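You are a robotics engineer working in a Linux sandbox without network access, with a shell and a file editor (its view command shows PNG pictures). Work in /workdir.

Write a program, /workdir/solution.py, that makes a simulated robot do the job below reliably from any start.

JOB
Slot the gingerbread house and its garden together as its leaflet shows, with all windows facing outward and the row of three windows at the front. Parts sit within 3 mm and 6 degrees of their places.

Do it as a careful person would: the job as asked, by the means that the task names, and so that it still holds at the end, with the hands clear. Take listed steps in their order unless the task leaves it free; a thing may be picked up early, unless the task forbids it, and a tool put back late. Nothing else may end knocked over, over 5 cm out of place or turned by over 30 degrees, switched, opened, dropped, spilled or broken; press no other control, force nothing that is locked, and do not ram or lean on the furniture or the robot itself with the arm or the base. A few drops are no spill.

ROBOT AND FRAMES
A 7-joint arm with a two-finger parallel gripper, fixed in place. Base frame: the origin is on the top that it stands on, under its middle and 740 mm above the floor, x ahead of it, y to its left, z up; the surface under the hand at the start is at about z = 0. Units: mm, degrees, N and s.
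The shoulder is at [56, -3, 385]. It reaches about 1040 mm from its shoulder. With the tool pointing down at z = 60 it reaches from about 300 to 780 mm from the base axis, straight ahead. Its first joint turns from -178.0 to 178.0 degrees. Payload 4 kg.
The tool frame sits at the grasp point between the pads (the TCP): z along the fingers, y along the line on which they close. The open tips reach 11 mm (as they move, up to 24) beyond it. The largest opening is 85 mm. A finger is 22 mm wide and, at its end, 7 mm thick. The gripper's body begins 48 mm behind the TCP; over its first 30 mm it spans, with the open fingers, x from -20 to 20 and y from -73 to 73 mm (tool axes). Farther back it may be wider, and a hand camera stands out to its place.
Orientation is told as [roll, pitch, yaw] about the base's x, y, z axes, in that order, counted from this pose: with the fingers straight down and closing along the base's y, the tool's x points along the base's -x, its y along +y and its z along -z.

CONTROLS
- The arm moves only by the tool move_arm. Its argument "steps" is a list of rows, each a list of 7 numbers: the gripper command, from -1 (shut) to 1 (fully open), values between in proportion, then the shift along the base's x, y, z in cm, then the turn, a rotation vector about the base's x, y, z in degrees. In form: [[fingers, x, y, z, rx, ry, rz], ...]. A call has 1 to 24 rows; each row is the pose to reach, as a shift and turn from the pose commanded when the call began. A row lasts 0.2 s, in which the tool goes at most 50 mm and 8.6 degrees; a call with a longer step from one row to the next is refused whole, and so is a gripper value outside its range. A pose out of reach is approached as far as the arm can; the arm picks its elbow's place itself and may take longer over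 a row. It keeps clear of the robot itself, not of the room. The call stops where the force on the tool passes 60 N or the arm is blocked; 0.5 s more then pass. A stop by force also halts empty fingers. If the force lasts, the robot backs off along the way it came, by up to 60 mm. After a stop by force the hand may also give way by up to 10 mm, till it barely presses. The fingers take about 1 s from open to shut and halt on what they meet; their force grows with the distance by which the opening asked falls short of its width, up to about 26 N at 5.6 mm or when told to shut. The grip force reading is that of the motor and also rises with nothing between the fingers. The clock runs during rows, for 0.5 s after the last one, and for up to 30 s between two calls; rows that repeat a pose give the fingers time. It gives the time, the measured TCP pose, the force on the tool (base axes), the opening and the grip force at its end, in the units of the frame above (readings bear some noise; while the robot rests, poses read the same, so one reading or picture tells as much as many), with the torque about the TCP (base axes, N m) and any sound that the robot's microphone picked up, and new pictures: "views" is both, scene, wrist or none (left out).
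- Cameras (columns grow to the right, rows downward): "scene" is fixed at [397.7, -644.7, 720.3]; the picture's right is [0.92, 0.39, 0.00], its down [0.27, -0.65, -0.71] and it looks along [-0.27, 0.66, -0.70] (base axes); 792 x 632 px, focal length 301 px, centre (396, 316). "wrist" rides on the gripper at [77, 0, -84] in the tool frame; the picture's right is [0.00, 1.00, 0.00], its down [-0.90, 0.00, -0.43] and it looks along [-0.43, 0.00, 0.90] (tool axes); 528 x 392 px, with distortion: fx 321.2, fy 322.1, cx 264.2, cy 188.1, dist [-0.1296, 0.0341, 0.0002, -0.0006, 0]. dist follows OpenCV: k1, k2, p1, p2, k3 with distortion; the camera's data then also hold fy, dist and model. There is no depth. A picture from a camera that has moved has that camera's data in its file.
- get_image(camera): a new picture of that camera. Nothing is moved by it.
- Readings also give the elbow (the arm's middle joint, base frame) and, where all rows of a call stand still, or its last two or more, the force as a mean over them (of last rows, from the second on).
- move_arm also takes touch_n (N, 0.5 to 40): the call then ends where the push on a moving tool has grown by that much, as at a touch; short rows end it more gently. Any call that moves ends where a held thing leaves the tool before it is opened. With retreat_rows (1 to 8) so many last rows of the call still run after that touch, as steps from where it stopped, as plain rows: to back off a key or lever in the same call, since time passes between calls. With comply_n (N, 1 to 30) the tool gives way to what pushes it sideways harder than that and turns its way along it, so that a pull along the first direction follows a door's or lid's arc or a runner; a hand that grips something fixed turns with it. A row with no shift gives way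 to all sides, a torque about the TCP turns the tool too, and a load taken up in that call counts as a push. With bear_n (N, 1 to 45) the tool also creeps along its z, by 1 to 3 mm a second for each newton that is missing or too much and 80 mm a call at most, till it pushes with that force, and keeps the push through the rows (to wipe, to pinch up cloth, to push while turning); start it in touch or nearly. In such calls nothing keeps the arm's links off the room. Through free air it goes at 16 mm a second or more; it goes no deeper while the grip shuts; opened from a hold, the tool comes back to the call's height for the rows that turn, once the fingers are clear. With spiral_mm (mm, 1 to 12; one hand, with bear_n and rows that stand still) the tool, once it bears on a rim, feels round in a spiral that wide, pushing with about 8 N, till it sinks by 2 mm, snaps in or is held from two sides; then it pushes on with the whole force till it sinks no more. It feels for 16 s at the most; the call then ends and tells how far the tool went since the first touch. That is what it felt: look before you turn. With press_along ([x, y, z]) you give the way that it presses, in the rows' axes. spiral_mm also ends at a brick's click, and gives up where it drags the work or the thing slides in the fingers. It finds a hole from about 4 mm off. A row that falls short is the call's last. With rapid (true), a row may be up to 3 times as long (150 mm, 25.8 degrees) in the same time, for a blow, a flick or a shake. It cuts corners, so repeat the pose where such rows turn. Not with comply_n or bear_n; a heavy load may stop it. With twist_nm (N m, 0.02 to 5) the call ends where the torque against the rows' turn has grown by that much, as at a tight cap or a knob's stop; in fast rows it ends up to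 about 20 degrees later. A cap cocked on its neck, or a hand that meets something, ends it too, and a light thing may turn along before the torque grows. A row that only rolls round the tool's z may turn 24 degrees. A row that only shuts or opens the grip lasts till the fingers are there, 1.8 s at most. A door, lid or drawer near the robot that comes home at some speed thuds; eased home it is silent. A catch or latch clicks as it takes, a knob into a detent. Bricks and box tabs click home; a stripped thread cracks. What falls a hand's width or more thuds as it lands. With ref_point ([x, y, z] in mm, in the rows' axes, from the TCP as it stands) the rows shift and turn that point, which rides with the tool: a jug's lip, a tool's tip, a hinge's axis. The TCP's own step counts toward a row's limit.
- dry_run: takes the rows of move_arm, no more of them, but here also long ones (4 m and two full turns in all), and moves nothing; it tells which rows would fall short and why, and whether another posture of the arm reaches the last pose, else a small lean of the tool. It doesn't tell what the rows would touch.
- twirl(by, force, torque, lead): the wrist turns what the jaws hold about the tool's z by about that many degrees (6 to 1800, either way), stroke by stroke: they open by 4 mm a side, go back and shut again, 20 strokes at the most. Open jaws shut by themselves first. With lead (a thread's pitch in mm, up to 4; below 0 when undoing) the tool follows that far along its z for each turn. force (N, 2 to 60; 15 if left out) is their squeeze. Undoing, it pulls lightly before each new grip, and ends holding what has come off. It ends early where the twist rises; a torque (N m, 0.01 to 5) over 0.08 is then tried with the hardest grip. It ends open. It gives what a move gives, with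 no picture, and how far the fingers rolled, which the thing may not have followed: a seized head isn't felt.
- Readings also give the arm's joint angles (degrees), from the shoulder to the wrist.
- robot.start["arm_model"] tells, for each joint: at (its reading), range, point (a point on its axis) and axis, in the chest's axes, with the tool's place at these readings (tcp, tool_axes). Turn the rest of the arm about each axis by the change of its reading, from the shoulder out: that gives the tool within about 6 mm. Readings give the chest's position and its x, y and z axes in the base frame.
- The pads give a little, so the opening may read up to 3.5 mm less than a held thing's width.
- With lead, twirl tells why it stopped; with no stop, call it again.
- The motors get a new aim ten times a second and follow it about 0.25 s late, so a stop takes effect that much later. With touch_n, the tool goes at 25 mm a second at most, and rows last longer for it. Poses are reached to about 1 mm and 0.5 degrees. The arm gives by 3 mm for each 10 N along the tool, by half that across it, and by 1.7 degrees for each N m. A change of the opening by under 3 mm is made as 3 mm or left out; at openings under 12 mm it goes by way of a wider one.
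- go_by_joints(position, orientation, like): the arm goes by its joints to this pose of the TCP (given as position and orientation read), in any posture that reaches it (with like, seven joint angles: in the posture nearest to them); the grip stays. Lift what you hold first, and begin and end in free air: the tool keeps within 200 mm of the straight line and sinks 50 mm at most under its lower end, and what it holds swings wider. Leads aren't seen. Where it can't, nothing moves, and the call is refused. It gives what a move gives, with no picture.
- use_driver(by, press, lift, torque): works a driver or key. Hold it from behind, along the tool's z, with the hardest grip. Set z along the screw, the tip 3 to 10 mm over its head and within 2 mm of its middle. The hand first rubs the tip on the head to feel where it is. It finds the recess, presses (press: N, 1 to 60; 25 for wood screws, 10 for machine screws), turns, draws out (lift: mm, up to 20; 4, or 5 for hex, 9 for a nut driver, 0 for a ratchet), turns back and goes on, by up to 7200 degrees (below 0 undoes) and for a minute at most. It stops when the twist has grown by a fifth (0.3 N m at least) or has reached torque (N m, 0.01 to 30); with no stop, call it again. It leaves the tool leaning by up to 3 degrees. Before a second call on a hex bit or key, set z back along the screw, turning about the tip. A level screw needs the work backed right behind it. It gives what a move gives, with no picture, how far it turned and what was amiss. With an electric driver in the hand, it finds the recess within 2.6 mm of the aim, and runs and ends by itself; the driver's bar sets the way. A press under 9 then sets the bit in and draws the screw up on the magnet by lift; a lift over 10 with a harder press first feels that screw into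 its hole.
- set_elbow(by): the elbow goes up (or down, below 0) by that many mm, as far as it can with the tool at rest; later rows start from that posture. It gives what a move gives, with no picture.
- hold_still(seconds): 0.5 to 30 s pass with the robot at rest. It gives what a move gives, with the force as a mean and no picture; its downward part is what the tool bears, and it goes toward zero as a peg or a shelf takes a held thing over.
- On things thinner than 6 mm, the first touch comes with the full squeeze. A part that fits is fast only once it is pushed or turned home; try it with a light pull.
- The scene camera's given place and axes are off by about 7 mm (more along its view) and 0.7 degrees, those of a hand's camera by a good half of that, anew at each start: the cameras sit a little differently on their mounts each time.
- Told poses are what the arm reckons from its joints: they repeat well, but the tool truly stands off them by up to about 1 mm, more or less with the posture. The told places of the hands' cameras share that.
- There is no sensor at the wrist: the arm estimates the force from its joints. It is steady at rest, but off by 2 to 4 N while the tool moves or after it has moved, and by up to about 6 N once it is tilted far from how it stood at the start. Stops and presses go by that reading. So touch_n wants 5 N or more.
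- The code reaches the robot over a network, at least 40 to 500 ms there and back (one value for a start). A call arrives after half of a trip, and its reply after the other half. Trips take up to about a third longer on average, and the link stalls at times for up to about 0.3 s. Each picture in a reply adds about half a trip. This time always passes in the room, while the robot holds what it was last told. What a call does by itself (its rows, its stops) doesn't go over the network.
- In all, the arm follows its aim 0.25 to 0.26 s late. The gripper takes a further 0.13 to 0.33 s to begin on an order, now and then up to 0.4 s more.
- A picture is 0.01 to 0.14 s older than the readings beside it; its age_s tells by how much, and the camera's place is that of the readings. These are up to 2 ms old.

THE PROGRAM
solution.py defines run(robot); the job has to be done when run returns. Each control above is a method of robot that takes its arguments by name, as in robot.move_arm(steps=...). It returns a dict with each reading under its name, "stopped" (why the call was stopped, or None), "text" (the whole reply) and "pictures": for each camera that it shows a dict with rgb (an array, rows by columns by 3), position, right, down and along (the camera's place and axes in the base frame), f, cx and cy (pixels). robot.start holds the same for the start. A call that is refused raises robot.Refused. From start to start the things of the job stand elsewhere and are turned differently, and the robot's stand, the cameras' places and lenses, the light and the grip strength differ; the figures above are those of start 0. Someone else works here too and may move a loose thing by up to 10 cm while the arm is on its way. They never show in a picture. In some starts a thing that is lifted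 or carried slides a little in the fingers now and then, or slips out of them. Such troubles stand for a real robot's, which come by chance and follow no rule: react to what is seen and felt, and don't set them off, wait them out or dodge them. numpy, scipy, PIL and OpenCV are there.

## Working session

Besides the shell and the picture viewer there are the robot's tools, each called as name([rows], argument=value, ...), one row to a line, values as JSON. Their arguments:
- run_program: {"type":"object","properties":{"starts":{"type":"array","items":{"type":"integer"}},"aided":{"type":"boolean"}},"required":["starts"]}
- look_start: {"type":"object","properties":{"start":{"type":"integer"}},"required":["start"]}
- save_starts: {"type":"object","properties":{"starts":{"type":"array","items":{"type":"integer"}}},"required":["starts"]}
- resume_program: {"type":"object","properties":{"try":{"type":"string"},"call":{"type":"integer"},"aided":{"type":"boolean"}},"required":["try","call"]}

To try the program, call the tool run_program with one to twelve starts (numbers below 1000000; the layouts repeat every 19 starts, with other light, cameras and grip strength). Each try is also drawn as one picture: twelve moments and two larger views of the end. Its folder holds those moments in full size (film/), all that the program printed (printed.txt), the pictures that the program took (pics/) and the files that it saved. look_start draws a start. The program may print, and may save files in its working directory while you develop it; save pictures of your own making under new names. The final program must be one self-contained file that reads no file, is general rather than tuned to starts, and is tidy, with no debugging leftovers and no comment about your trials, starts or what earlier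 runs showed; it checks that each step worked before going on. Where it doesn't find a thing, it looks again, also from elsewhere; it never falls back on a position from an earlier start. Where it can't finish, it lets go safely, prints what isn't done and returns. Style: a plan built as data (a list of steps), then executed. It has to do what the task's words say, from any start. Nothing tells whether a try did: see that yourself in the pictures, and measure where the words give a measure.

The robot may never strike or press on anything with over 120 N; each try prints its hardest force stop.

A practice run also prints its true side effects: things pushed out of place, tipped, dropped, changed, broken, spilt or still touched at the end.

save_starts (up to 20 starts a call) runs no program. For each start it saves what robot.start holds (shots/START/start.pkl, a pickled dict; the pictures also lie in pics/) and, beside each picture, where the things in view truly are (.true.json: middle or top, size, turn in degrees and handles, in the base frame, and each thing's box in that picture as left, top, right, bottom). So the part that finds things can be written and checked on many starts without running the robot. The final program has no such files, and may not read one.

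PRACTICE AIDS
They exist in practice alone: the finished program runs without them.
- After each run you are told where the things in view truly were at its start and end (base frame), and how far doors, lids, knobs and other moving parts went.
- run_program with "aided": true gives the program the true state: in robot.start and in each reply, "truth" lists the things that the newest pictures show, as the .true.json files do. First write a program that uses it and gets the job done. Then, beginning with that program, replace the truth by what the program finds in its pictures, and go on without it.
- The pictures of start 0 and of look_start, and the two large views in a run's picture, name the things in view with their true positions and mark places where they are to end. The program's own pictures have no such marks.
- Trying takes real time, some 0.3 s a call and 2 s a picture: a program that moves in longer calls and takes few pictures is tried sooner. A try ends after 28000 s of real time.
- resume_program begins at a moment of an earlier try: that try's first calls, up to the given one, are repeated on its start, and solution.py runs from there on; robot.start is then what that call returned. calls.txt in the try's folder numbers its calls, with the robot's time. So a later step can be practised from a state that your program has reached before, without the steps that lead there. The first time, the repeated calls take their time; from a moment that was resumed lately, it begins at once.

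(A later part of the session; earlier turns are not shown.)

run_program(starts=[82,84,85,86,87,89,90,91,92,93,94,197])

```text
start 82: the program ran to its end; ended at 1196 s after 587 calls; force stops 0; side effects: none; picture: runs/050_start82/film.png
truly, at the start (base frame, mm): gingerbread base middle [469.0, -59.0, 12.0], turned 38.0 degrees; gingerbread gable middle [73.0, -275.0, 95.0], turned 46.0 degrees; gingerbread gable middle [182.0, -163.0, 95.0], turned 46.0 degrees; gingerbread front wall middle [140.0, -342.0, 60.0], turned 46.0 degrees; gingerbread back wall middle [251.0, -227.0, 60.0], turned 46.0 degrees; gingerbread roof middle [672.0, 137.0, 14.0], turned 41.0 degrees; chimney stack middle [587.0, -193.0, 15.0], turned 115.0 degrees; wafer chimney pot middle [590.0, 372.0, 15.0], turned -40.0 degrees; biscuit railing middle [245.0, -471.0, 24.0], turned 46.0 degrees; gingerbread roof middle [555.0, 221.0, 14.0], turned 38.0 degrees; chimney stack middle [720.0, 70.0, 15.0], turned 66.0 degrees; wafer chimney pot middle [811.0, 31.0, 15.0], turned -172.0 degrees; biscuit railing middle [315.0, -399.0, 24.0], turned 46.0 degrees; iced biscuit door middle [384.0, -327.0, 39.0], turned 46.0 degrees; gingerbread bay window middle [812.0, 231.0, 28.0], turned 176.0 degrees; tree trunk biscuit middle [222.0, -387.0, 43.0], turned 46.0 degrees
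truly, at the end (base frame, mm): gingerbread base middle [469.0, -59.0, 12.0], turned 38.0 degrees; gingerbread gable middle [402.0, -60.0, 102.0], turned 127.0 degrees; gingerbread gable middle [488.0, 6.0, 102.0], turned 127.0 degrees; gingerbread front wall middle [475.0, -66.0, 79.0], turned 38.0 degrees; gingerbread back wall middle [416.0, 12.0, 79.0], turned -143.0 degrees; gingerbread roof middle [420.0, 6.0, 161.0], turned -142.0 degrees; chimney stack middle [488.0, 6.0, 192.0], turned 37.0 degrees; wafer chimney pot middle [488.0, 7.0, 211.0], turned -72.0 degrees; biscuit railing middle [512.0, -147.0, 31.0], turned -143.0 degrees; gingerbread roof middle [470.0, -60.0, 161.0], turned 38.0 degrees; chimney stack middle [403.0, -60.0, 192.0], turned 37.0 degrees; wafer chimney pot middle [403.0, -60.0, 211.0], turned 172.0 degrees; biscuit railing middle [567.0, -106.0, 31.0], turned -142.0 degrees; iced biscuit door middle [501.0, -58.0, 46.0], turned 38.0 degrees; gingerbread bay window middle [468.0, -91.0, 40.0], turned 37.0 degrees; tree trunk biscuit middle [440.0, -154.0, 50.0], turned 38.0 degrees

start 84: the program ran to its end; ended at 1308 s after 605 calls; force stops 0; side effects: none; picture: runs/050_start84/film.png
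truly, at the start (base frame, mm): gingerbread base middle [323.0, 290.0, 12.0], turned 82.0 degrees; gingerbread gable middle [283.0, -146.0, 95.0], turned 93.0 degrees; gingerbread gable middle [276.0, 10.0, 95.0], turned 93.0 degrees; gingerbread front wall middle [378.0, -143.0, 60.0], turned 93.0 degrees; gingerbread back wall middle [370.0, 17.0, 60.0], turned 93.0 degrees; gingerbread roof middle [428.0, 563.0, 14.0], turned -176.0 degrees; chimney stack middle [546.0, 250.0, 15.0], turned 33.0 degrees; wafer chimney pot middle [358.0, 463.0, 15.0], turned -4.0 degrees; biscuit railing middle [544.0, -156.0, 24.0], turned 93.0 degrees; gingerbread roof middle [236.0, 551.0, 14.0], turned 73.0 degrees; chimney stack middle [548.0, 471.0, 15.0], turned -171.0 degrees; wafer chimney pot middle [556.0, 591.0, 15.0], turned 154.0 degrees; biscuit railing middle [539.0, -56.0, 24.0], turned 93.0 degrees; iced biscuit door middle [534.0, 44.0, 39.0], turned 93.0 degrees; gingerbread bay window middle [399.0, 674.0, 28.0], turned -34.0 degrees; tree trunk biscuit middle [467.0, -114.0, 43.0], turned 93.0 degrees
truly, at the end (base frame, mm): gingerbread base middle [323.0, 290.0, 12.0], turned 82.0 degrees; gingerbread gable middle [290.0, 350.0, 102.0], turned 172.0 degrees; gingerbread gable middle [275.0, 243.0, 102.0], turned -8.0 degrees; gingerbread front wall middle [330.0, 290.0, 79.0], turned 82.0 degrees; gingerbread back wall middle [235.0, 304.0, 79.0], turned -98.0 degrees; gingerbread roof middle [323.0, 291.0, 161.0], turned 82.0 degrees; chimney stack middle [291.0, 350.0, 192.0], turned 82.0 degrees; wafer chimney pot middle [276.0, 244.0, 211.0], turned -43.0 degrees; biscuit railing middle [425.0, 324.0, 31.0], turned -98.0 degrees; gingerbread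 roof middle [242.0, 303.0, 161.0], turned -98.0 degrees; chimney stack middle [275.0, 244.0, 192.0], turned 82.0 degrees; wafer chimney pot middle [291.0, 350.0, 211.0], turned 174.0 degrees; biscuit railing middle [415.0, 257.0, 31.0], turned -99.0 degrees; iced biscuit door middle [345.0, 313.0, 46.0], turned 82.0 degrees; gingerbread bay window middle [344.0, 266.0, 40.0], turned 82.0 degrees; tree trunk biscuit middle [368.0, 201.0, 50.0], turned 82.0 degrees

start 85: the program ran to its end; ended at 1427 s after 615 calls; force stops 0; side effects: none; picture: runs/050_start85/film.png
truly, at the start (base frame, mm): gingerbread base middle [381.0, 266.0, 12.0], turned 90.0 degrees; gingerbread gable middle [282.0, -146.0, 95.0], turned 95.0 degrees; gingerbread gable middle [270.0, 10.0, 95.0], turned 95.0 degrees; gingerbread front wall middle [377.0, -140.0, 60.0], turned 95.0 degrees; gingerbread back wall middle [364.0, 19.0, 60.0], turned 95.0 degrees; gingerbread roof middle [357.0, 559.0, 14.0], turned 85.0 degrees; chimney stack middle [542.0, 375.0, 15.0], turned -96.0 degrees; wafer chimney pot middle [470.0, 483.0, 15.0], turned 75.0 degrees; biscuit railing middle [543.0, -147.0, 24.0], turned 95.0 degrees; gingerbread roof middle [209.0, 571.0, 14.0], turned 98.0 degrees; chimney stack middle [545.0, 254.0, 15.0], turned 55.0 degrees; wafer chimney pot middle [212.0, 396.0, 15.0], turned 44.0 degrees; biscuit railing middle [535.0, -48.0, 24.0], turned 95.0 degrees; iced biscuit door middle [527.0, 52.0, 39.0], turned 95.0 degrees; gingerbread bay window middle [442.0, 613.0, 28.0], turned -107.0 degrees; tree trunk biscuit middle [465.0, -108.0, 43.0], turned 95.0 degrees
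truly, at the end (base frame, mm): gingerbread base middle [381.0, 266.0, 12.0], turned 90.0 degrees; gingerbread gable middle [341.0, 212.0, 102.0], turned 180.0 degrees; gingerbread gable middle [341.0, 320.0, 102.0], turned 180.0 degrees; gingerbread front wall middle [389.0, 266.0, 79.0], turned 90.0 degrees; gingerbread back wall middle [293.0, 267.0, 79.0], turned -90.0 degrees; gingerbread roof middle [382.0, 266.0, 161.0], turned 90.0 degrees; chimney stack middle [341.0, 213.0, 192.0], turned -90.0 degrees; wafer chimney pot middle [341.0, 321.0, 211.0], turned 64.0 degrees; biscuit railing middle [478.0, 246.0, 31.0], turned -90.0 degrees; gingerbread roof middle [300.0, 266.0, 161.0], turned -90.0 degrees; chimney stack middle [341.0, 321.0, 192.0], turned 90.0 degrees; wafer chimney pot middle [342.0, 213.0, 211.0], turned 9.0 degrees; biscuit railing middle [478.0, 314.0, 31.0], turned -90.0 degrees; iced biscuit door middle [400.0, 292.0, 46.0], turned 90.0 degrees; gingerbread bay window middle [406.0, 245.0, 40.0], turned 90.0 degrees; tree trunk biscuit middle [439.0, 184.0, 50.0], turned 90.0 degrees
crown: it has slid in the fingers

start 86: the program ran to its end; ended at 1508 s after 662 calls; force stops 0; side effects: none; picture: runs/050_start86/film.png
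truly, at the start (base frame, mm): gingerbread base middle [398.0, 271.0, 12.0], turned 98.0 degrees; gingerbread gable middle [257.0, -132.0, 95.0], turned 86.0 degrees; gingerbread gable middle [269.0, 23.0, 95.0], turned 86.0 degrees; gingerbread front wall middle [351.0, -141.0, 60.0], turned 86.0 degrees; gingerbread back wall middle [363.0, 18.0, 60.0], turned 86.0 degrees; gingerbread roof middle [480.0, 620.0, 14.0], turned -94.0 degrees; chimney stack middle [542.0, 471.0, 15.0], turned 65.0 degrees; wafer chimney pot middle [511.0, 737.0, 15.0], turned -79.0 degrees; biscuit railing middle [514.0, -174.0, 24.0], turned 86.0 degrees; gingerbread roof middle [241.0, 551.0, 14.0], turned 94.0 degrees; chimney stack middle [570.0, 683.0, 15.0], turned -96.0 degrees; wafer chimney pot middle [558.0, 598.0, 15.0], turned -38.0 degrees; biscuit railing middle [522.0, -74.0, 24.0], turned 86.0 degrees; iced biscuit door middle [530.0, 25.0, 39.0], turned 86.0 degrees; gingerbread bay window middle [404.0, 500.0, 28.0], turned 114.0 degrees; tree trunk biscuit middle [443.0, -123.0, 43.0], turned 86.0 degrees
truly, at the end (base frame, mm): gingerbread base middle [398.0, 271.0, 12.0], turned 98.0 degrees; gingerbread gable middle [366.0, 212.0, 102.0], turned -172.0 degrees; gingerbread gable middle [350.0, 319.0, 102.0], turned 8.0 degrees; gingerbread front wall middle [406.0, 272.0, 79.0], turned 98.0 degrees; gingerbread back wall middle [311.0, 259.0, 79.0], turned -82.0 degrees; gingerbread roof middle [399.0, 271.0, 161.0], turned 98.0 degrees; chimney stack middle [367.0, 212.0, 192.0], turned -82.0 degrees; wafer chimney pot middle [367.0, 212.0, 211.0], turned 92.0 degrees; biscuit railing middle [486.0, 332.0, 31.0], turned -82.0 degrees; gingerbread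 roof middle [317.0, 259.0, 161.0], turned -82.0 degrees; chimney stack middle [351.0, 319.0, 192.0], turned 98.0 degrees; wafer chimney pot middle [351.0, 320.0, 211.0], turned -29.0 degrees; biscuit railing middle [496.0, 265.0, 31.0], turned -83.0 degrees; iced biscuit door middle [413.0, 299.0, 46.0], turned 98.0 degrees; gingerbread bay window middle [425.0, 254.0, 40.0], turned 98.0 degrees; tree trunk biscuit middle [466.0, 198.0, 50.0], turned 98.0 degrees
left stack: it isn't where it was

start 87: the program ran to its end; ended at 1581 s after 681 calls; force stops 0; side effects: none; picture: runs/050_start87/film.png
truly, at the start (base frame, mm): gingerbread base middle [400.0, -132.0, 12.0], turned 52.0 degrees; gingerbread gable middle [-5.0, -341.0, 95.0], turned 42.0 degrees; gingerbread gable middle [111.0, -236.0, 95.0], turned 42.0 degrees; gingerbread front wall middle [58.0, -412.0, 60.0], turned 42.0 degrees; gingerbread back wall middle [176.0, -304.0, 60.0], turned 42.0 degrees; gingerbread roof middle [624.0, 15.0, 14.0], turned -35.0 degrees; chimney stack middle [783.0, 66.0, 15.0], turned 31.0 degrees; wafer chimney pot middle [591.0, 329.0, 15.0], turned -174.0 degrees; biscuit railing middle [154.0, -548.0, 24.0], turned 42.0 degrees; gingerbread roof middle [513.0, 127.0, 14.0], turned 55.0 degrees; chimney stack middle [621.0, -162.0, 15.0], turned -106.0 degrees; wafer chimney pot middle [572.0, -217.0, 15.0], turned 134.0 degrees; biscuit railing middle [228.0, -480.0, 24.0], turned 42.0 degrees; iced biscuit door middle [302.0, -413.0, 39.0], turned 42.0 degrees; gingerbread bay window middle [733.0, -49.0, 28.0], turned -143.0 degrees; tree trunk biscuit middle [137.0, -462.0, 43.0], turned 42.0 degrees
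truly, at the end (base frame, mm): gingerbread base middle [400.0, -132.0, 12.0], turned 52.0 degrees; gingerbread gable middle [335.0, -149.0, 102.0], turned 142.0 degrees; gingerbread gable middle [403.0, -65.0, 102.0], turned 142.0 degrees; gingerbread front wall middle [407.0, -137.0, 79.0], turned 52.0 degrees; gingerbread back wall middle [332.0, -77.0, 79.0], turned -128.0 degrees; gingerbread roof middle [337.0, -82.0, 161.0], turned -128.0 degrees; chimney stack middle [403.0, -65.0, 192.0], turned -128.0 degrees; wafer chimney pot middle [403.0, -65.0, 211.0], turned 130.0 degrees; biscuit railing middle [464.0, -207.0, 31.0], turned 52.0 degrees; gingerbread roof middle [402.0, -133.0, 161.0], turned 52.0 degrees; chimney stack middle [336.0, -149.0, 192.0], turned -128.0 degrees; wafer chimney pot middle [336.0, -149.0, 211.0], turned 153.0 degrees; biscuit railing middle [506.0, -154.0, 31.0], turned -128.0 degrees; iced biscuit door middle [431.0, -123.0, 46.0], turned 52.0 degrees; gingerbread bay window middle [407.0, -163.0, 40.0], turned 52.0 degrees; tree trunk biscuit middle [395.0, -233.0, 50.0], turned 52.0 degrees
door: it has slid in the fingers
back roof: it isn't where it was

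start 89: the program ran to its end; ended at 1407 s after 614 calls; force stops 0; side effects: none; picture: runs/050_start89/film.png
truly, at the start (base frame, mm): gingerbread base middle [365.0, -127.0, 12.0], turned 37.0 degrees; gingerbread gable middle [-13.0, -335.0, 95.0], turned 40.0 degrees; gingerbread gable middle [106.0, -234.0, 95.0], turned 40.0 degrees; gingerbread front wall middle [47.0, -409.0, 60.0], turned 40.0 degrees; gingerbread back wall middle [169.0, -306.0, 60.0], turned 40.0 degrees; gingerbread roof middle [590.0, 6.0, 14.0], turned 73.0 degrees; chimney stack middle [798.0, 61.0, 15.0], turned 143.0 degrees; wafer chimney pot middle [573.0, 161.0, 15.0], turned -51.0 degrees; biscuit railing middle [138.0, -548.0, 24.0], turned 40.0 degrees; gingerbread roof middle [460.0, 141.0, 14.0], turned 45.0 degrees; chimney stack middle [556.0, -228.0, 15.0], turned 129.0 degrees; wafer chimney pot middle [616.0, 148.0, 15.0], turned -153.0 degrees; biscuit railing middle [214.0, -483.0, 24.0], turned 40.0 degrees; iced biscuit door middle [291.0, -418.0, 39.0], turned 40.0 degrees; gingerbread bay window middle [697.0, -53.0, 28.0], turned -60.0 degrees; tree trunk biscuit middle [124.0, -462.0, 43.0], turned 40.0 degrees
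truly, at the end (base frame, mm): gingerbread base middle [366.0, -128.0, 12.0], turned 37.0 degrees; gingerbread gable middle [385.0, -64.0, 102.0], turned 127.0 degrees; gingerbread gable middle [299.0, -129.0, 102.0], turned 127.0 degrees; gingerbread front wall middle [371.0, -135.0, 79.0], turned 37.0 degrees; gingerbread back wall middle [313.0, -57.0, 79.0], turned -143.0 degrees; gingerbread roof middle [317.0, -63.0, 161.0], turned -143.0 degrees; chimney stack middle [385.0, -64.0, 192.0], turned -143.0 degrees; wafer chimney pot middle [300.0, -129.0, 211.0], turned -110.0 degrees; biscuit railing middle [463.0, -175.0, 31.0], turned -143.0 degrees; gingerbread roof middle [367.0, -129.0, 161.0], turned 37.0 degrees; chimney stack middle [300.0, -129.0, 192.0], turned 37.0 degrees; wafer chimney pot middle [385.0, -64.0, 211.0], turned 161.0 degrees; biscuit railing middle [408.0, -216.0, 31.0], turned -143.0 degrees; iced biscuit door middle [397.0, -127.0, 46.0], turned 37.0 degrees; gingerbread bay window middle [364.0, -160.0, 40.0], turned 37.0 degrees; tree trunk biscuit middle [335.0, -223.0, 50.0], turned 37.0 degrees

start 90: the program ran to its end; ended at 1282 s after 603 calls; force stops 0; side effects: none; picture: runs/050_start90/film.png
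truly, at the start (base frame, mm): gingerbread base middle [332.0, 289.0, 12.0], turned 86.0 degrees; gingerbread gable middle [256.0, -133.0, 95.0], turned 83.0 degrees; gingerbread gable middle [275.0, 22.0, 95.0], turned 83.0 degrees; gingerbread front wall middle [350.0, -147.0, 60.0], turned 83.0 degrees; gingerbread back wall middle [369.0, 12.0, 60.0], turned 83.0 degrees; gingerbread roof middle [356.0, 524.0, 14.0], turned 94.0 degrees; chimney stack middle [484.0, 484.0, 15.0], turned 70.0 degrees; wafer chimney pot middle [313.0, 633.0, 15.0], turned 104.0 degrees; biscuit railing middle [511.0, -187.0, 24.0], turned 83.0 degrees; gingerbread roof middle [216.0, 559.0, 14.0], turned 88.0 degrees; chimney stack middle [533.0, 286.0, 15.0], turned 1.0 degrees; biscuit railing middle [523.0, -87.0, 24.0], turned 83.0 degrees; iced biscuit door middle [535.0, 12.0, 39.0], turned 83.0 degrees; gingerbread bay window middle [496.0, 696.0, 28.0], turned 17.0 degrees; tree trunk biscuit middle [442.0, -133.0, 43.0], turned 83.0 degrees; tree crown biscuit middle [455.0, -24.0, 34.0], turned 83.0 degrees
truly, at the end (base frame, mm): gingerbread base middle [332.0, 289.0, 12.0], turned 86.0 degrees; gingerbread gable middle [288.0, 239.0, 102.0], turned 176.0 degrees; gingerbread gable middle [296.0, 346.0, 102.0], turned -4.0 degrees; gingerbread front wall middle [340.0, 288.0, 79.0], turned 86.0 degrees; gingerbread back wall middle [244.0, 296.0, 79.0], turned -94.0 degrees; gingerbread roof middle [251.0, 296.0, 161.0], turned -94.0 degrees; chimney stack middle [288.0, 239.0, 192.0], turned 86.0 degrees; wafer chimney pot middle [297.0, 346.0, 211.0], turned 98.0 degrees; biscuit railing middle [426.0, 262.0, 31.0], turned -94.0 degrees; gingerbread roof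 middle [333.0, 289.0, 161.0], turned 86.0 degrees; chimney stack middle [297.0, 346.0, 192.0], turned -94.0 degrees; wafer chimney pot middle [288.0, 239.0, 211.0], turned 81.0 degrees; biscuit railing middle [431.0, 330.0, 31.0], turned -94.0 degrees; iced biscuit door middle [352.0, 313.0, 46.0], turned 85.0 degrees; gingerbread bay window middle [354.0, 266.0, 40.0], turned 86.0 degrees; tree trunk biscuit middle [383.0, 202.0, 50.0], turned 86.0 degrees

start 91: the program ran to its end; ended at 1119 s after 592 calls; force stops 0; side effects: none; picture: runs/050_start91/film.png
truly, at the start (base frame, mm): gingerbread base middle [392.0, -131.0, 12.0], turned 45.0 degrees; gingerbread gable middle [23.0, -297.0, 95.0], turned 27.0 degrees; gingerbread gable middle [162.0, -225.0, 95.0], turned 27.0 degrees; gingerbread front wall middle [65.0, -382.0, 60.0], turned 27.0 degrees; gingerbread back wall middle [207.0, -308.0, 60.0], turned 27.0 degrees; gingerbread roof middle [557.0, 50.0, 14.0], turned 45.0 degrees; chimney stack middle [609.0, -79.0, 15.0], turned -56.0 degrees; wafer chimney pot middle [645.0, -129.0, 15.0], turned -21.0 degrees; biscuit railing middle [124.0, -538.0, 24.0], turned 27.0 degrees; gingerbread roof middle [482.0, 122.0, 14.0], turned -130.0 degrees; chimney stack middle [762.0, 34.0, 15.0], turned 93.0 degrees; wafer chimney pot middle [712.0, 77.0, 15.0], turned -146.0 degrees; biscuit railing middle [212.0, -492.0, 24.0], turned 27.0 degrees; iced biscuit door middle [301.0, -446.0, 39.0], turned 27.0 degrees; gingerbread bay window middle [653.0, -23.0, 28.0], turned -40.0 degrees; tree trunk biscuit middle [129.0, -451.0, 43.0], turned 27.0 degrees
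truly, at the end (base frame, mm): gingerbread base middle [393.0, -131.0, 12.0], turned 45.0 degrees; gingerbread gable middle [326.0, -141.0, 102.0], turned 135.0 degrees; gingerbread gable middle [402.0, -64.0, 102.0], turned 135.0 degrees; gingerbread front wall middle [398.0, -137.0, 79.0], turned 45.0 degrees; gingerbread back wall middle [331.0, -69.0, 79.0], turned -135.0 degrees; gingerbread roof middle [394.0, -132.0, 161.0], turned 45.0 degrees; chimney stack middle [402.0, -65.0, 192.0], turned -135.0 degrees; wafer chimney pot middle [403.0, -65.0, 211.0], turned -26.0 degrees; biscuit railing middle [495.0, -165.0, 31.0], turned -135.0 degrees; gingerbread roof middle [335.0, -73.0, 161.0], turned -135.0 degrees; chimney stack middle [327.0, -141.0, 192.0], turned 45.0 degrees; wafer chimney pot middle [327.0, -141.0, 211.0], turned -168.0 degrees; biscuit railing middle [447.0, -213.0, 31.0], turned 45.0 degrees; iced biscuit door middle [424.0, -126.0, 46.0], turned 45.0 degrees; gingerbread bay window middle [395.0, -163.0, 40.0], turned 45.0 degrees; tree trunk biscuit middle [376.0, -230.0, 50.0], turned 45.0 degrees

start 92: the program ran to its end; ended at 1388 s after 655 calls; force stops 0; side effects: none; picture: runs/050_start92/film.png
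truly, at the start (base frame, mm): gingerbread base middle [468.0, -78.0, 12.0], turned 44.0 degrees; gingerbread gable middle [73.0, -286.0, 95.0], turned 47.0 degrees; gingerbread gable middle [180.0, -172.0, 95.0], turned 47.0 degrees; gingerbread front wall middle [142.0, -352.0, 60.0], turned 47.0 degrees; gingerbread back wall middle [251.0, -235.0, 60.0], turned 47.0 degrees; gingerbread roof middle [544.0, 137.0, 14.0], turned -40.0 degrees; chimney stack middle [606.0, -173.0, 15.0], turned -48.0 degrees; wafer chimney pot middle [658.0, -137.0, 15.0], turned -106.0 degrees; biscuit railing middle [249.0, -479.0, 24.0], turned 47.0 degrees; gingerbread roof middle [701.0, 158.0, 14.0], turned -44.0 degrees; chimney stack middle [879.0, 140.0, 15.0], turned -40.0 degrees; wafer chimney pot middle [637.0, 329.0, 15.0], turned 174.0 degrees; biscuit railing middle [317.0, -406.0, 24.0], turned 47.0 degrees; iced biscuit door middle [385.0, -333.0, 39.0], turned 47.0 degrees; gingerbread bay window middle [771.0, 284.0, 28.0], turned -13.0 degrees; tree trunk biscuit middle [225.0, -395.0, 43.0], turned 47.0 degrees
truly, at the end (base frame, mm): gingerbread base middle [467.0, -78.0, 12.0], turned 44.0 degrees; gingerbread gable middle [401.0, -87.0, 102.0], turned 134.0 degrees; gingerbread gable middle [478.0, -11.0, 102.0], turned 134.0 degrees; gingerbread front wall middle [473.0, -83.0, 79.0], turned 44.0 degrees; gingerbread back wall middle [406.0, -14.0, 79.0], turned -136.0 degrees; gingerbread roof middle [410.0, -19.0, 161.0], turned -136.0 degrees; chimney stack middle [401.0, -86.0, 192.0], turned -136.0 degrees; wafer chimney pot middle [478.0, -11.0, 211.0], turned -104.0 degrees; biscuit railing middle [521.0, -161.0, 31.0], turned -136.0 degrees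; gingerbread roof middle [468.0, -78.0, 161.0], turned 44.0 degrees; chimney stack middle [478.0, -11.0, 192.0], turned 45.0 degrees; wafer chimney pot middle [401.0, -86.0, 211.0], turned 78.0 degrees; biscuit railing middle [569.0, -113.0, 31.0], turned -135.0 degrees; iced biscuit door middle [499.0, -73.0, 46.0], turned 45.0 degrees; gingerbread bay window middle [470.0, -110.0, 40.0], turned 44.0 degrees; tree trunk biscuit middle [449.0, -177.0, 50.0], turned 44.0 degrees

start 93: the program ran to its end; ended at 1348 s after 622 calls; force stops 0; side effects: gb box broken; picture: runs/050_start93/film.png
truly, at the start (base frame, mm): gingerbread base middle [336.0, 281.0, 12.0], turned 86.0 degrees; gingerbread gable middle [248.0, -113.0, 95.0], turned 86.0 degrees; gingerbread gable middle [259.0, 43.0, 95.0], turned 86.0 degrees; gingerbread front wall middle [343.0, -121.0, 60.0], turned 86.0 degrees; gingerbread back wall middle [354.0, 39.0, 60.0], turned 86.0 degrees; gingerbread roof middle [403.0, 526.0, 14.0], turned -97.0 degrees; chimney stack middle [544.0, 240.0, 15.0], turned 134.0 degrees; wafer chimney pot middle [213.0, 703.0, 15.0], turned -31.0 degrees; biscuit railing middle [506.0, -152.0, 24.0], turned 86.0 degrees; gingerbread roof middle [203.0, 521.0, 14.0], turned -103.0 degrees; chimney stack middle [316.0, 573.0, 15.0], turned -179.0 degrees; wafer chimney pot middle [293.0, 451.0, 15.0], turned -122.0 degrees; biscuit railing middle [513.0, -52.0, 24.0], turned 86.0 degrees; iced biscuit door middle [520.0, 47.0, 39.0], turned 86.0 degrees; gingerbread bay window middle [550.0, 476.0, 28.0], turned 125.0 degrees; tree trunk biscuit middle [435.0, -102.0, 43.0], turned 86.0 degrees
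truly, at the end (base frame, mm): gingerbread base middle [336.0, 281.0, 12.0], turned 86.0 degrees; gingerbread gable middle [292.0, 230.0, 102.0], turned 176.0 degrees; gingerbread gable middle [299.0, 338.0, 102.0], turned -4.0 degrees; gingerbread front wall middle [343.0, 281.0, 79.0], turned 86.0 degrees; gingerbread back wall middle [247.0, 287.0, 79.0], turned -94.0 degrees; gingerbread roof middle [254.0, 286.0, 161.0], turned -94.0 degrees; chimney stack middle [298.0, 338.0, 192.0], turned 86.0 degrees; wafer chimney pot middle [292.0, 230.0, 211.0], turned -62.0 degrees; biscuit railing middle [430.0, 255.0, 31.0], turned -93.0 degrees; gingerbread roof middle [337.0, 281.0, 161.0], turned 86.0 degrees; chimney stack middle [292.0, 230.0, 192.0], turned 87.0 degrees; wafer chimney pot middle [299.0, 338.0, 211.0], turned -153.0 degrees; biscuit railing middle [435.0, 323.0, 31.0], turned -94.0 degrees; iced biscuit door middle [356.0, 306.0, 46.0], turned 87.0 degrees; gingerbread bay window middle [359.0, 259.0, 40.0], turned 86.0 degrees; tree trunk biscuit middle [388.0, 195.0, 50.0], turned 87.0 degrees

start 94: the program ran to its end; ended at 1148 s after 611 calls; force stops 0; side effects: none; picture: runs/050_start94/film.png
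truly, at the start (base frame, mm): gingerbread base middle [191.0, 332.0, 12.0], turned 134.0 degrees; gingerbread gable middle [439.0, -85.0, 95.0], turned 143.0 degrees; gingerbread gable middle [315.0, 10.0, 95.0], turned 143.0 degrees; gingerbread front wall middle [498.0, -10.0, 60.0], turned 143.0 degrees; gingerbread back wall middle [371.0, 87.0, 60.0], turned 143.0 degrees; gingerbread roof middle [75.0, 591.0, 14.0], turned 139.0 degrees; chimney stack middle [322.0, 458.0, 15.0], turned -6.0 degrees; wafer chimney pot middle [-41.0, 639.0, 15.0], turned -1.0 degrees; biscuit railing middle [614.0, 109.0, 24.0], turned 143.0 degrees; gingerbread roof middle [-70.0, 443.0, 14.0], turned 143.0 degrees; chimney stack middle [171.0, 641.0, 15.0], turned 39.0 degrees; wafer chimney pot middle [-43.0, 539.0, 15.0], turned -59.0 degrees; biscuit railing middle [534.0, 170.0, 24.0], turned 143.0 degrees; iced biscuit door middle [454.0, 230.0, 39.0], turned 143.0 degrees; gingerbread bay window middle [-18.0, 712.0, 28.0], turned 143.0 degrees; tree trunk biscuit middle [533.0, 77.0, 43.0], turned 143.0 degrees
truly, at the end (base frame, mm): gingerbread base middle [191.0, 332.0, 12.0], turned 134.0 degrees; gingerbread gable middle [200.0, 266.0, 102.0], turned -136.0 degrees; gingerbread gable middle [125.0, 344.0, 102.0], turned -136.0 degrees; gingerbread front wall middle [198.0, 338.0, 79.0], turned 134.0 degrees; gingerbread back wall middle [128.0, 271.0, 79.0], turned -46.0 degrees; gingerbread roof middle [133.0, 276.0, 161.0], turned -46.0 degrees; chimney stack middle [200.0, 266.0, 192.0], turned -47.0 degrees; wafer chimney pot middle [125.0, 344.0, 211.0], turned -18.0 degrees; biscuit railing middle [228.0, 434.0, 31.0], turned -46.0 degrees; gingerbread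 roof middle [192.0, 334.0, 161.0], turned 134.0 degrees; chimney stack middle [125.0, 344.0, 192.0], turned -46.0 degrees; wafer chimney pot middle [200.0, 266.0, 211.0], turned -54.0 degrees; biscuit railing middle [275.0, 385.0, 31.0], turned -46.0 degrees; iced biscuit door middle [187.0, 364.0, 46.0], turned 133.0 degrees; gingerbread bay window middle [224.0, 334.0, 40.0], turned 134.0 degrees; tree trunk biscuit middle [290.0, 313.0, 50.0], turned 134.0 degrees

start 197: the program ran to its end; ended at 1352 s after 626 calls; force stops 0; side effects: none; picture: runs/050_start197/film.png
truly, at the start (base frame, mm): gingerbread base middle [124.0, 378.0, 12.0], turned 138.0 degrees; gingerbread gable middle [336.0, 43.0, 95.0], turned 135.0 degrees; gingerbread gable middle [226.0, 154.0, 95.0], turned 135.0 degrees; gingerbread front wall middle [405.0, 109.0, 60.0], turned 135.0 degrees; gingerbread back wall middle [292.0, 222.0, 60.0], turned 135.0 degrees; gingerbread roof middle [-52.0, 570.0, 14.0], turned 135.0 degrees; chimney stack middle [326.0, 421.0, 15.0], turned -63.0 degrees; wafer chimney pot middle [-10.0, 666.0, 15.0], turned -108.0 degrees; biscuit railing middle [536.0, 211.0, 24.0], turned 135.0 degrees; gingerbread roof middle [-130.0, 494.0, 14.0], turned 136.0 degrees; chimney stack middle [-149.0, 704.0, 15.0], turned 122.0 degrees; wafer chimney pot middle [-219.0, 582.0, 15.0], turned -121.0 degrees; biscuit railing middle [466.0, 282.0, 24.0], turned 135.0 degrees; iced biscuit door middle [395.0, 353.0, 39.0], turned 135.0 degrees; gingerbread bay window middle [-6.0, 744.0, 28.0], turned 112.0 degrees; tree trunk biscuit middle [451.0, 190.0, 43.0], turned 135.0 degrees
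truly, at the end (base frame, mm): gingerbread base middle [124.0, 378.0, 12.0], turned 138.0 degrees; gingerbread gable middle [136.0, 312.0, 102.0], turned -132.0 degrees; gingerbread gable middle [57.0, 385.0, 102.0], turned -132.0 degrees; gingerbread front wall middle [129.0, 384.0, 79.0], turned 138.0 degrees; gingerbread back wall middle [64.0, 313.0, 79.0], turned -42.0 degrees; gingerbread roof middle [68.0, 318.0, 161.0], turned -42.0 degrees; chimney stack middle [136.0, 313.0, 192.0], turned -42.0 degrees; wafer chimney pot middle [57.0, 385.0, 211.0], turned -108.0 degrees; biscuit railing middle [153.0, 482.0, 31.0], turned -42.0 degrees; gingerbread roof middle [124.0, 379.0, 161.0], turned 138.0 degrees; chimney stack middle [57.0, 385.0, 192.0], turned 138.0 degrees; wafer chimney pot middle [137.0, 313.0, 211.0], turned -77.0 degrees; biscuit railing middle [203.0, 436.0, 31.0], turned -42.0 degrees; iced biscuit door middle [117.0, 409.0, 46.0], turned 137.0 degrees; gingerbread bay window middle [155.0, 382.0, 40.0], turned 138.0 degrees; tree trunk biscuit middle [223.0, 365.0, 50.0], turned 138.0 degrees
right stack: it isn't where it was
```

```bash
cd /workdir
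ls runs/050_start93 | head; ls runs/050_start93/pics | wc -l; head -3 runs/050_start93/calls.txt | cut -c1-400; sed -n '535,590p' runs/050_start93/calls.txt | cut -c1-220; cat tmp/sh.py
```

```text
calls.txt
film
film.png
pics
printed.txt
solution.py
482
1 1.7 s move_arm
2 2.6 s move_arm
3 9.1 s go_by_joints
535 1167.6 s go_by_joints
536 1173.5 s go_by_joints
537 1174.7 s move_arm
538 1177.0 s move_arm
539 1178.6 s move_arm
540 1181.4 s move_arm
541 1182.3 s move_arm
542 1183.2 s move_arm
543 1185.0 s move_arm
544 1187.1 s move_arm
545 1188.8 s move_arm
546 1191.0 s move_arm
547 1192.5 s move_arm
548 1194.6 s move_arm
549 1196.3 s move_arm
550 1198.5 s move_arm
551 1200.2 s move_arm
552 1202.5 s move_arm
553 1204.2 s move_arm
554 1206.3 s move_arm
555 1207.2 s move_arm
556 1209.0 s move_arm
557 1210.8 s move_arm
558 1217.7 s go_by_joints
559 1218.8 s move_arm
560 1221.7 s move_arm
561 1224.5 s move_arm
562 1227.5 s move_arm
563 1230.3 s move_arm
564 1233.2 s move_arm
565 1234.9 s move_arm
566 1237.3 s move_arm
567 1240.2 s move_arm
568 1241.8 s move_arm
569 1243.2 s move_arm
570 1246.5 s go_by_joints
571 1247.7 s move_arm
572 1249.0 s move_arm
573 1252.0 s go_by_joints
574 1253.1 s move_arm
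575 1254.5 s move_arm
576 1257.6 s go_by_joints
577 1260.7 s go_by_joints
578 1261.8 s move_arm
579 1263.2 s move_arm
580 1265.6 s go_by_joints
581 1268.0 s go_by_joints
582 1269.1 s move_arm
583 1271.5 s move_arm
584 1278.4 s go_by_joints
585 1285.4 s go_by_joints
586 1286.5 s move_arm
587 1288.9 s move_arm
588 1291.2 s move_arm
589 1292.2 s move_arm
590 1293.1 s move_arm
"""sh.py run first last [cols] : contact sheet of a run's wrist pictures"""
import sys,glob,os,json,cv2,numpy as np
run,a,b=sys.argv[1],int(sys.argv[2]),int(sys.argv[3]);cols=int(sys.argv[4]) if len(sys.argv)>4 else 4
fs=[f for f in sorted(glob.glob(f'/workdir/runs/{run}/pics/*_wrist.png')) if a<=int(os.path.basename(f).split('_')[0])<=b]
w=1584//cols;h=w*392//528;t=[]
for f in fs:
    im=cv2.resize(cv2.imread(f),(w,h),interpolation=cv2.INTER_AREA if w<528 else cv2.INTER_CUBIC);j=json.load(open(f[:-3]+'json'))
    cv2.putText(im,os.path.basename(f).split('_')[0]+' '+str([int(v) for v in j['position']]),(4,16),0,.5,(0,255,255),1);t.append(im)
while len(t)%cols:t.append(0*t[0])
cv2.imwrite('/workdir/tmp/sh.png',np.vstack([np.hstack(t[i:i+cols]) for i in range(0,len(t),cols)]));print(len(fs))
```

```bash
cd /workdir && ls runs/050_start93/pics | grep wrist.png | tail -45 | tr '\n' ' '; python tmp/sh.py 050_start93 537 583 5; cat runs/050_start93/printed.txt
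```

```text
544_wrist.png 545_wrist.png 546_wrist.png 547_wrist.png 552_wrist.png 555_wrist.png 559_wrist.png 560_wrist.png 568_wrist.png 572_wrist.png 573_wrist.png 574_wrist.png 575_wrist.png 576_wrist.png 577_wrist.png 578_wrist.png 579_wrist.png 584_wrist.png 588_wrist.png 593_wrist.png 594_wrist.png 595_wrist.png 612_wrist.png 616_wrist.png 617_wrist.png 618_wrist.png 619_wrist.png 620_wrist.png 621_wrist.png 622_wrist.png 623_wrist.png 628_wrist.png 631_wrist.png 635_wrist.png 639_wrist.png 644_wrist.png 645_wrist.png 659_wrist.png 663_wrist.png 664_wrist.png 665_wrist.png 666_wrist.png 671_wrist.png 676_wrist.png 679_wrist.png 20
```

```bash
cd /workdir && python tmp/sh.py 050_start93 584 679 6
```

```text
28
```

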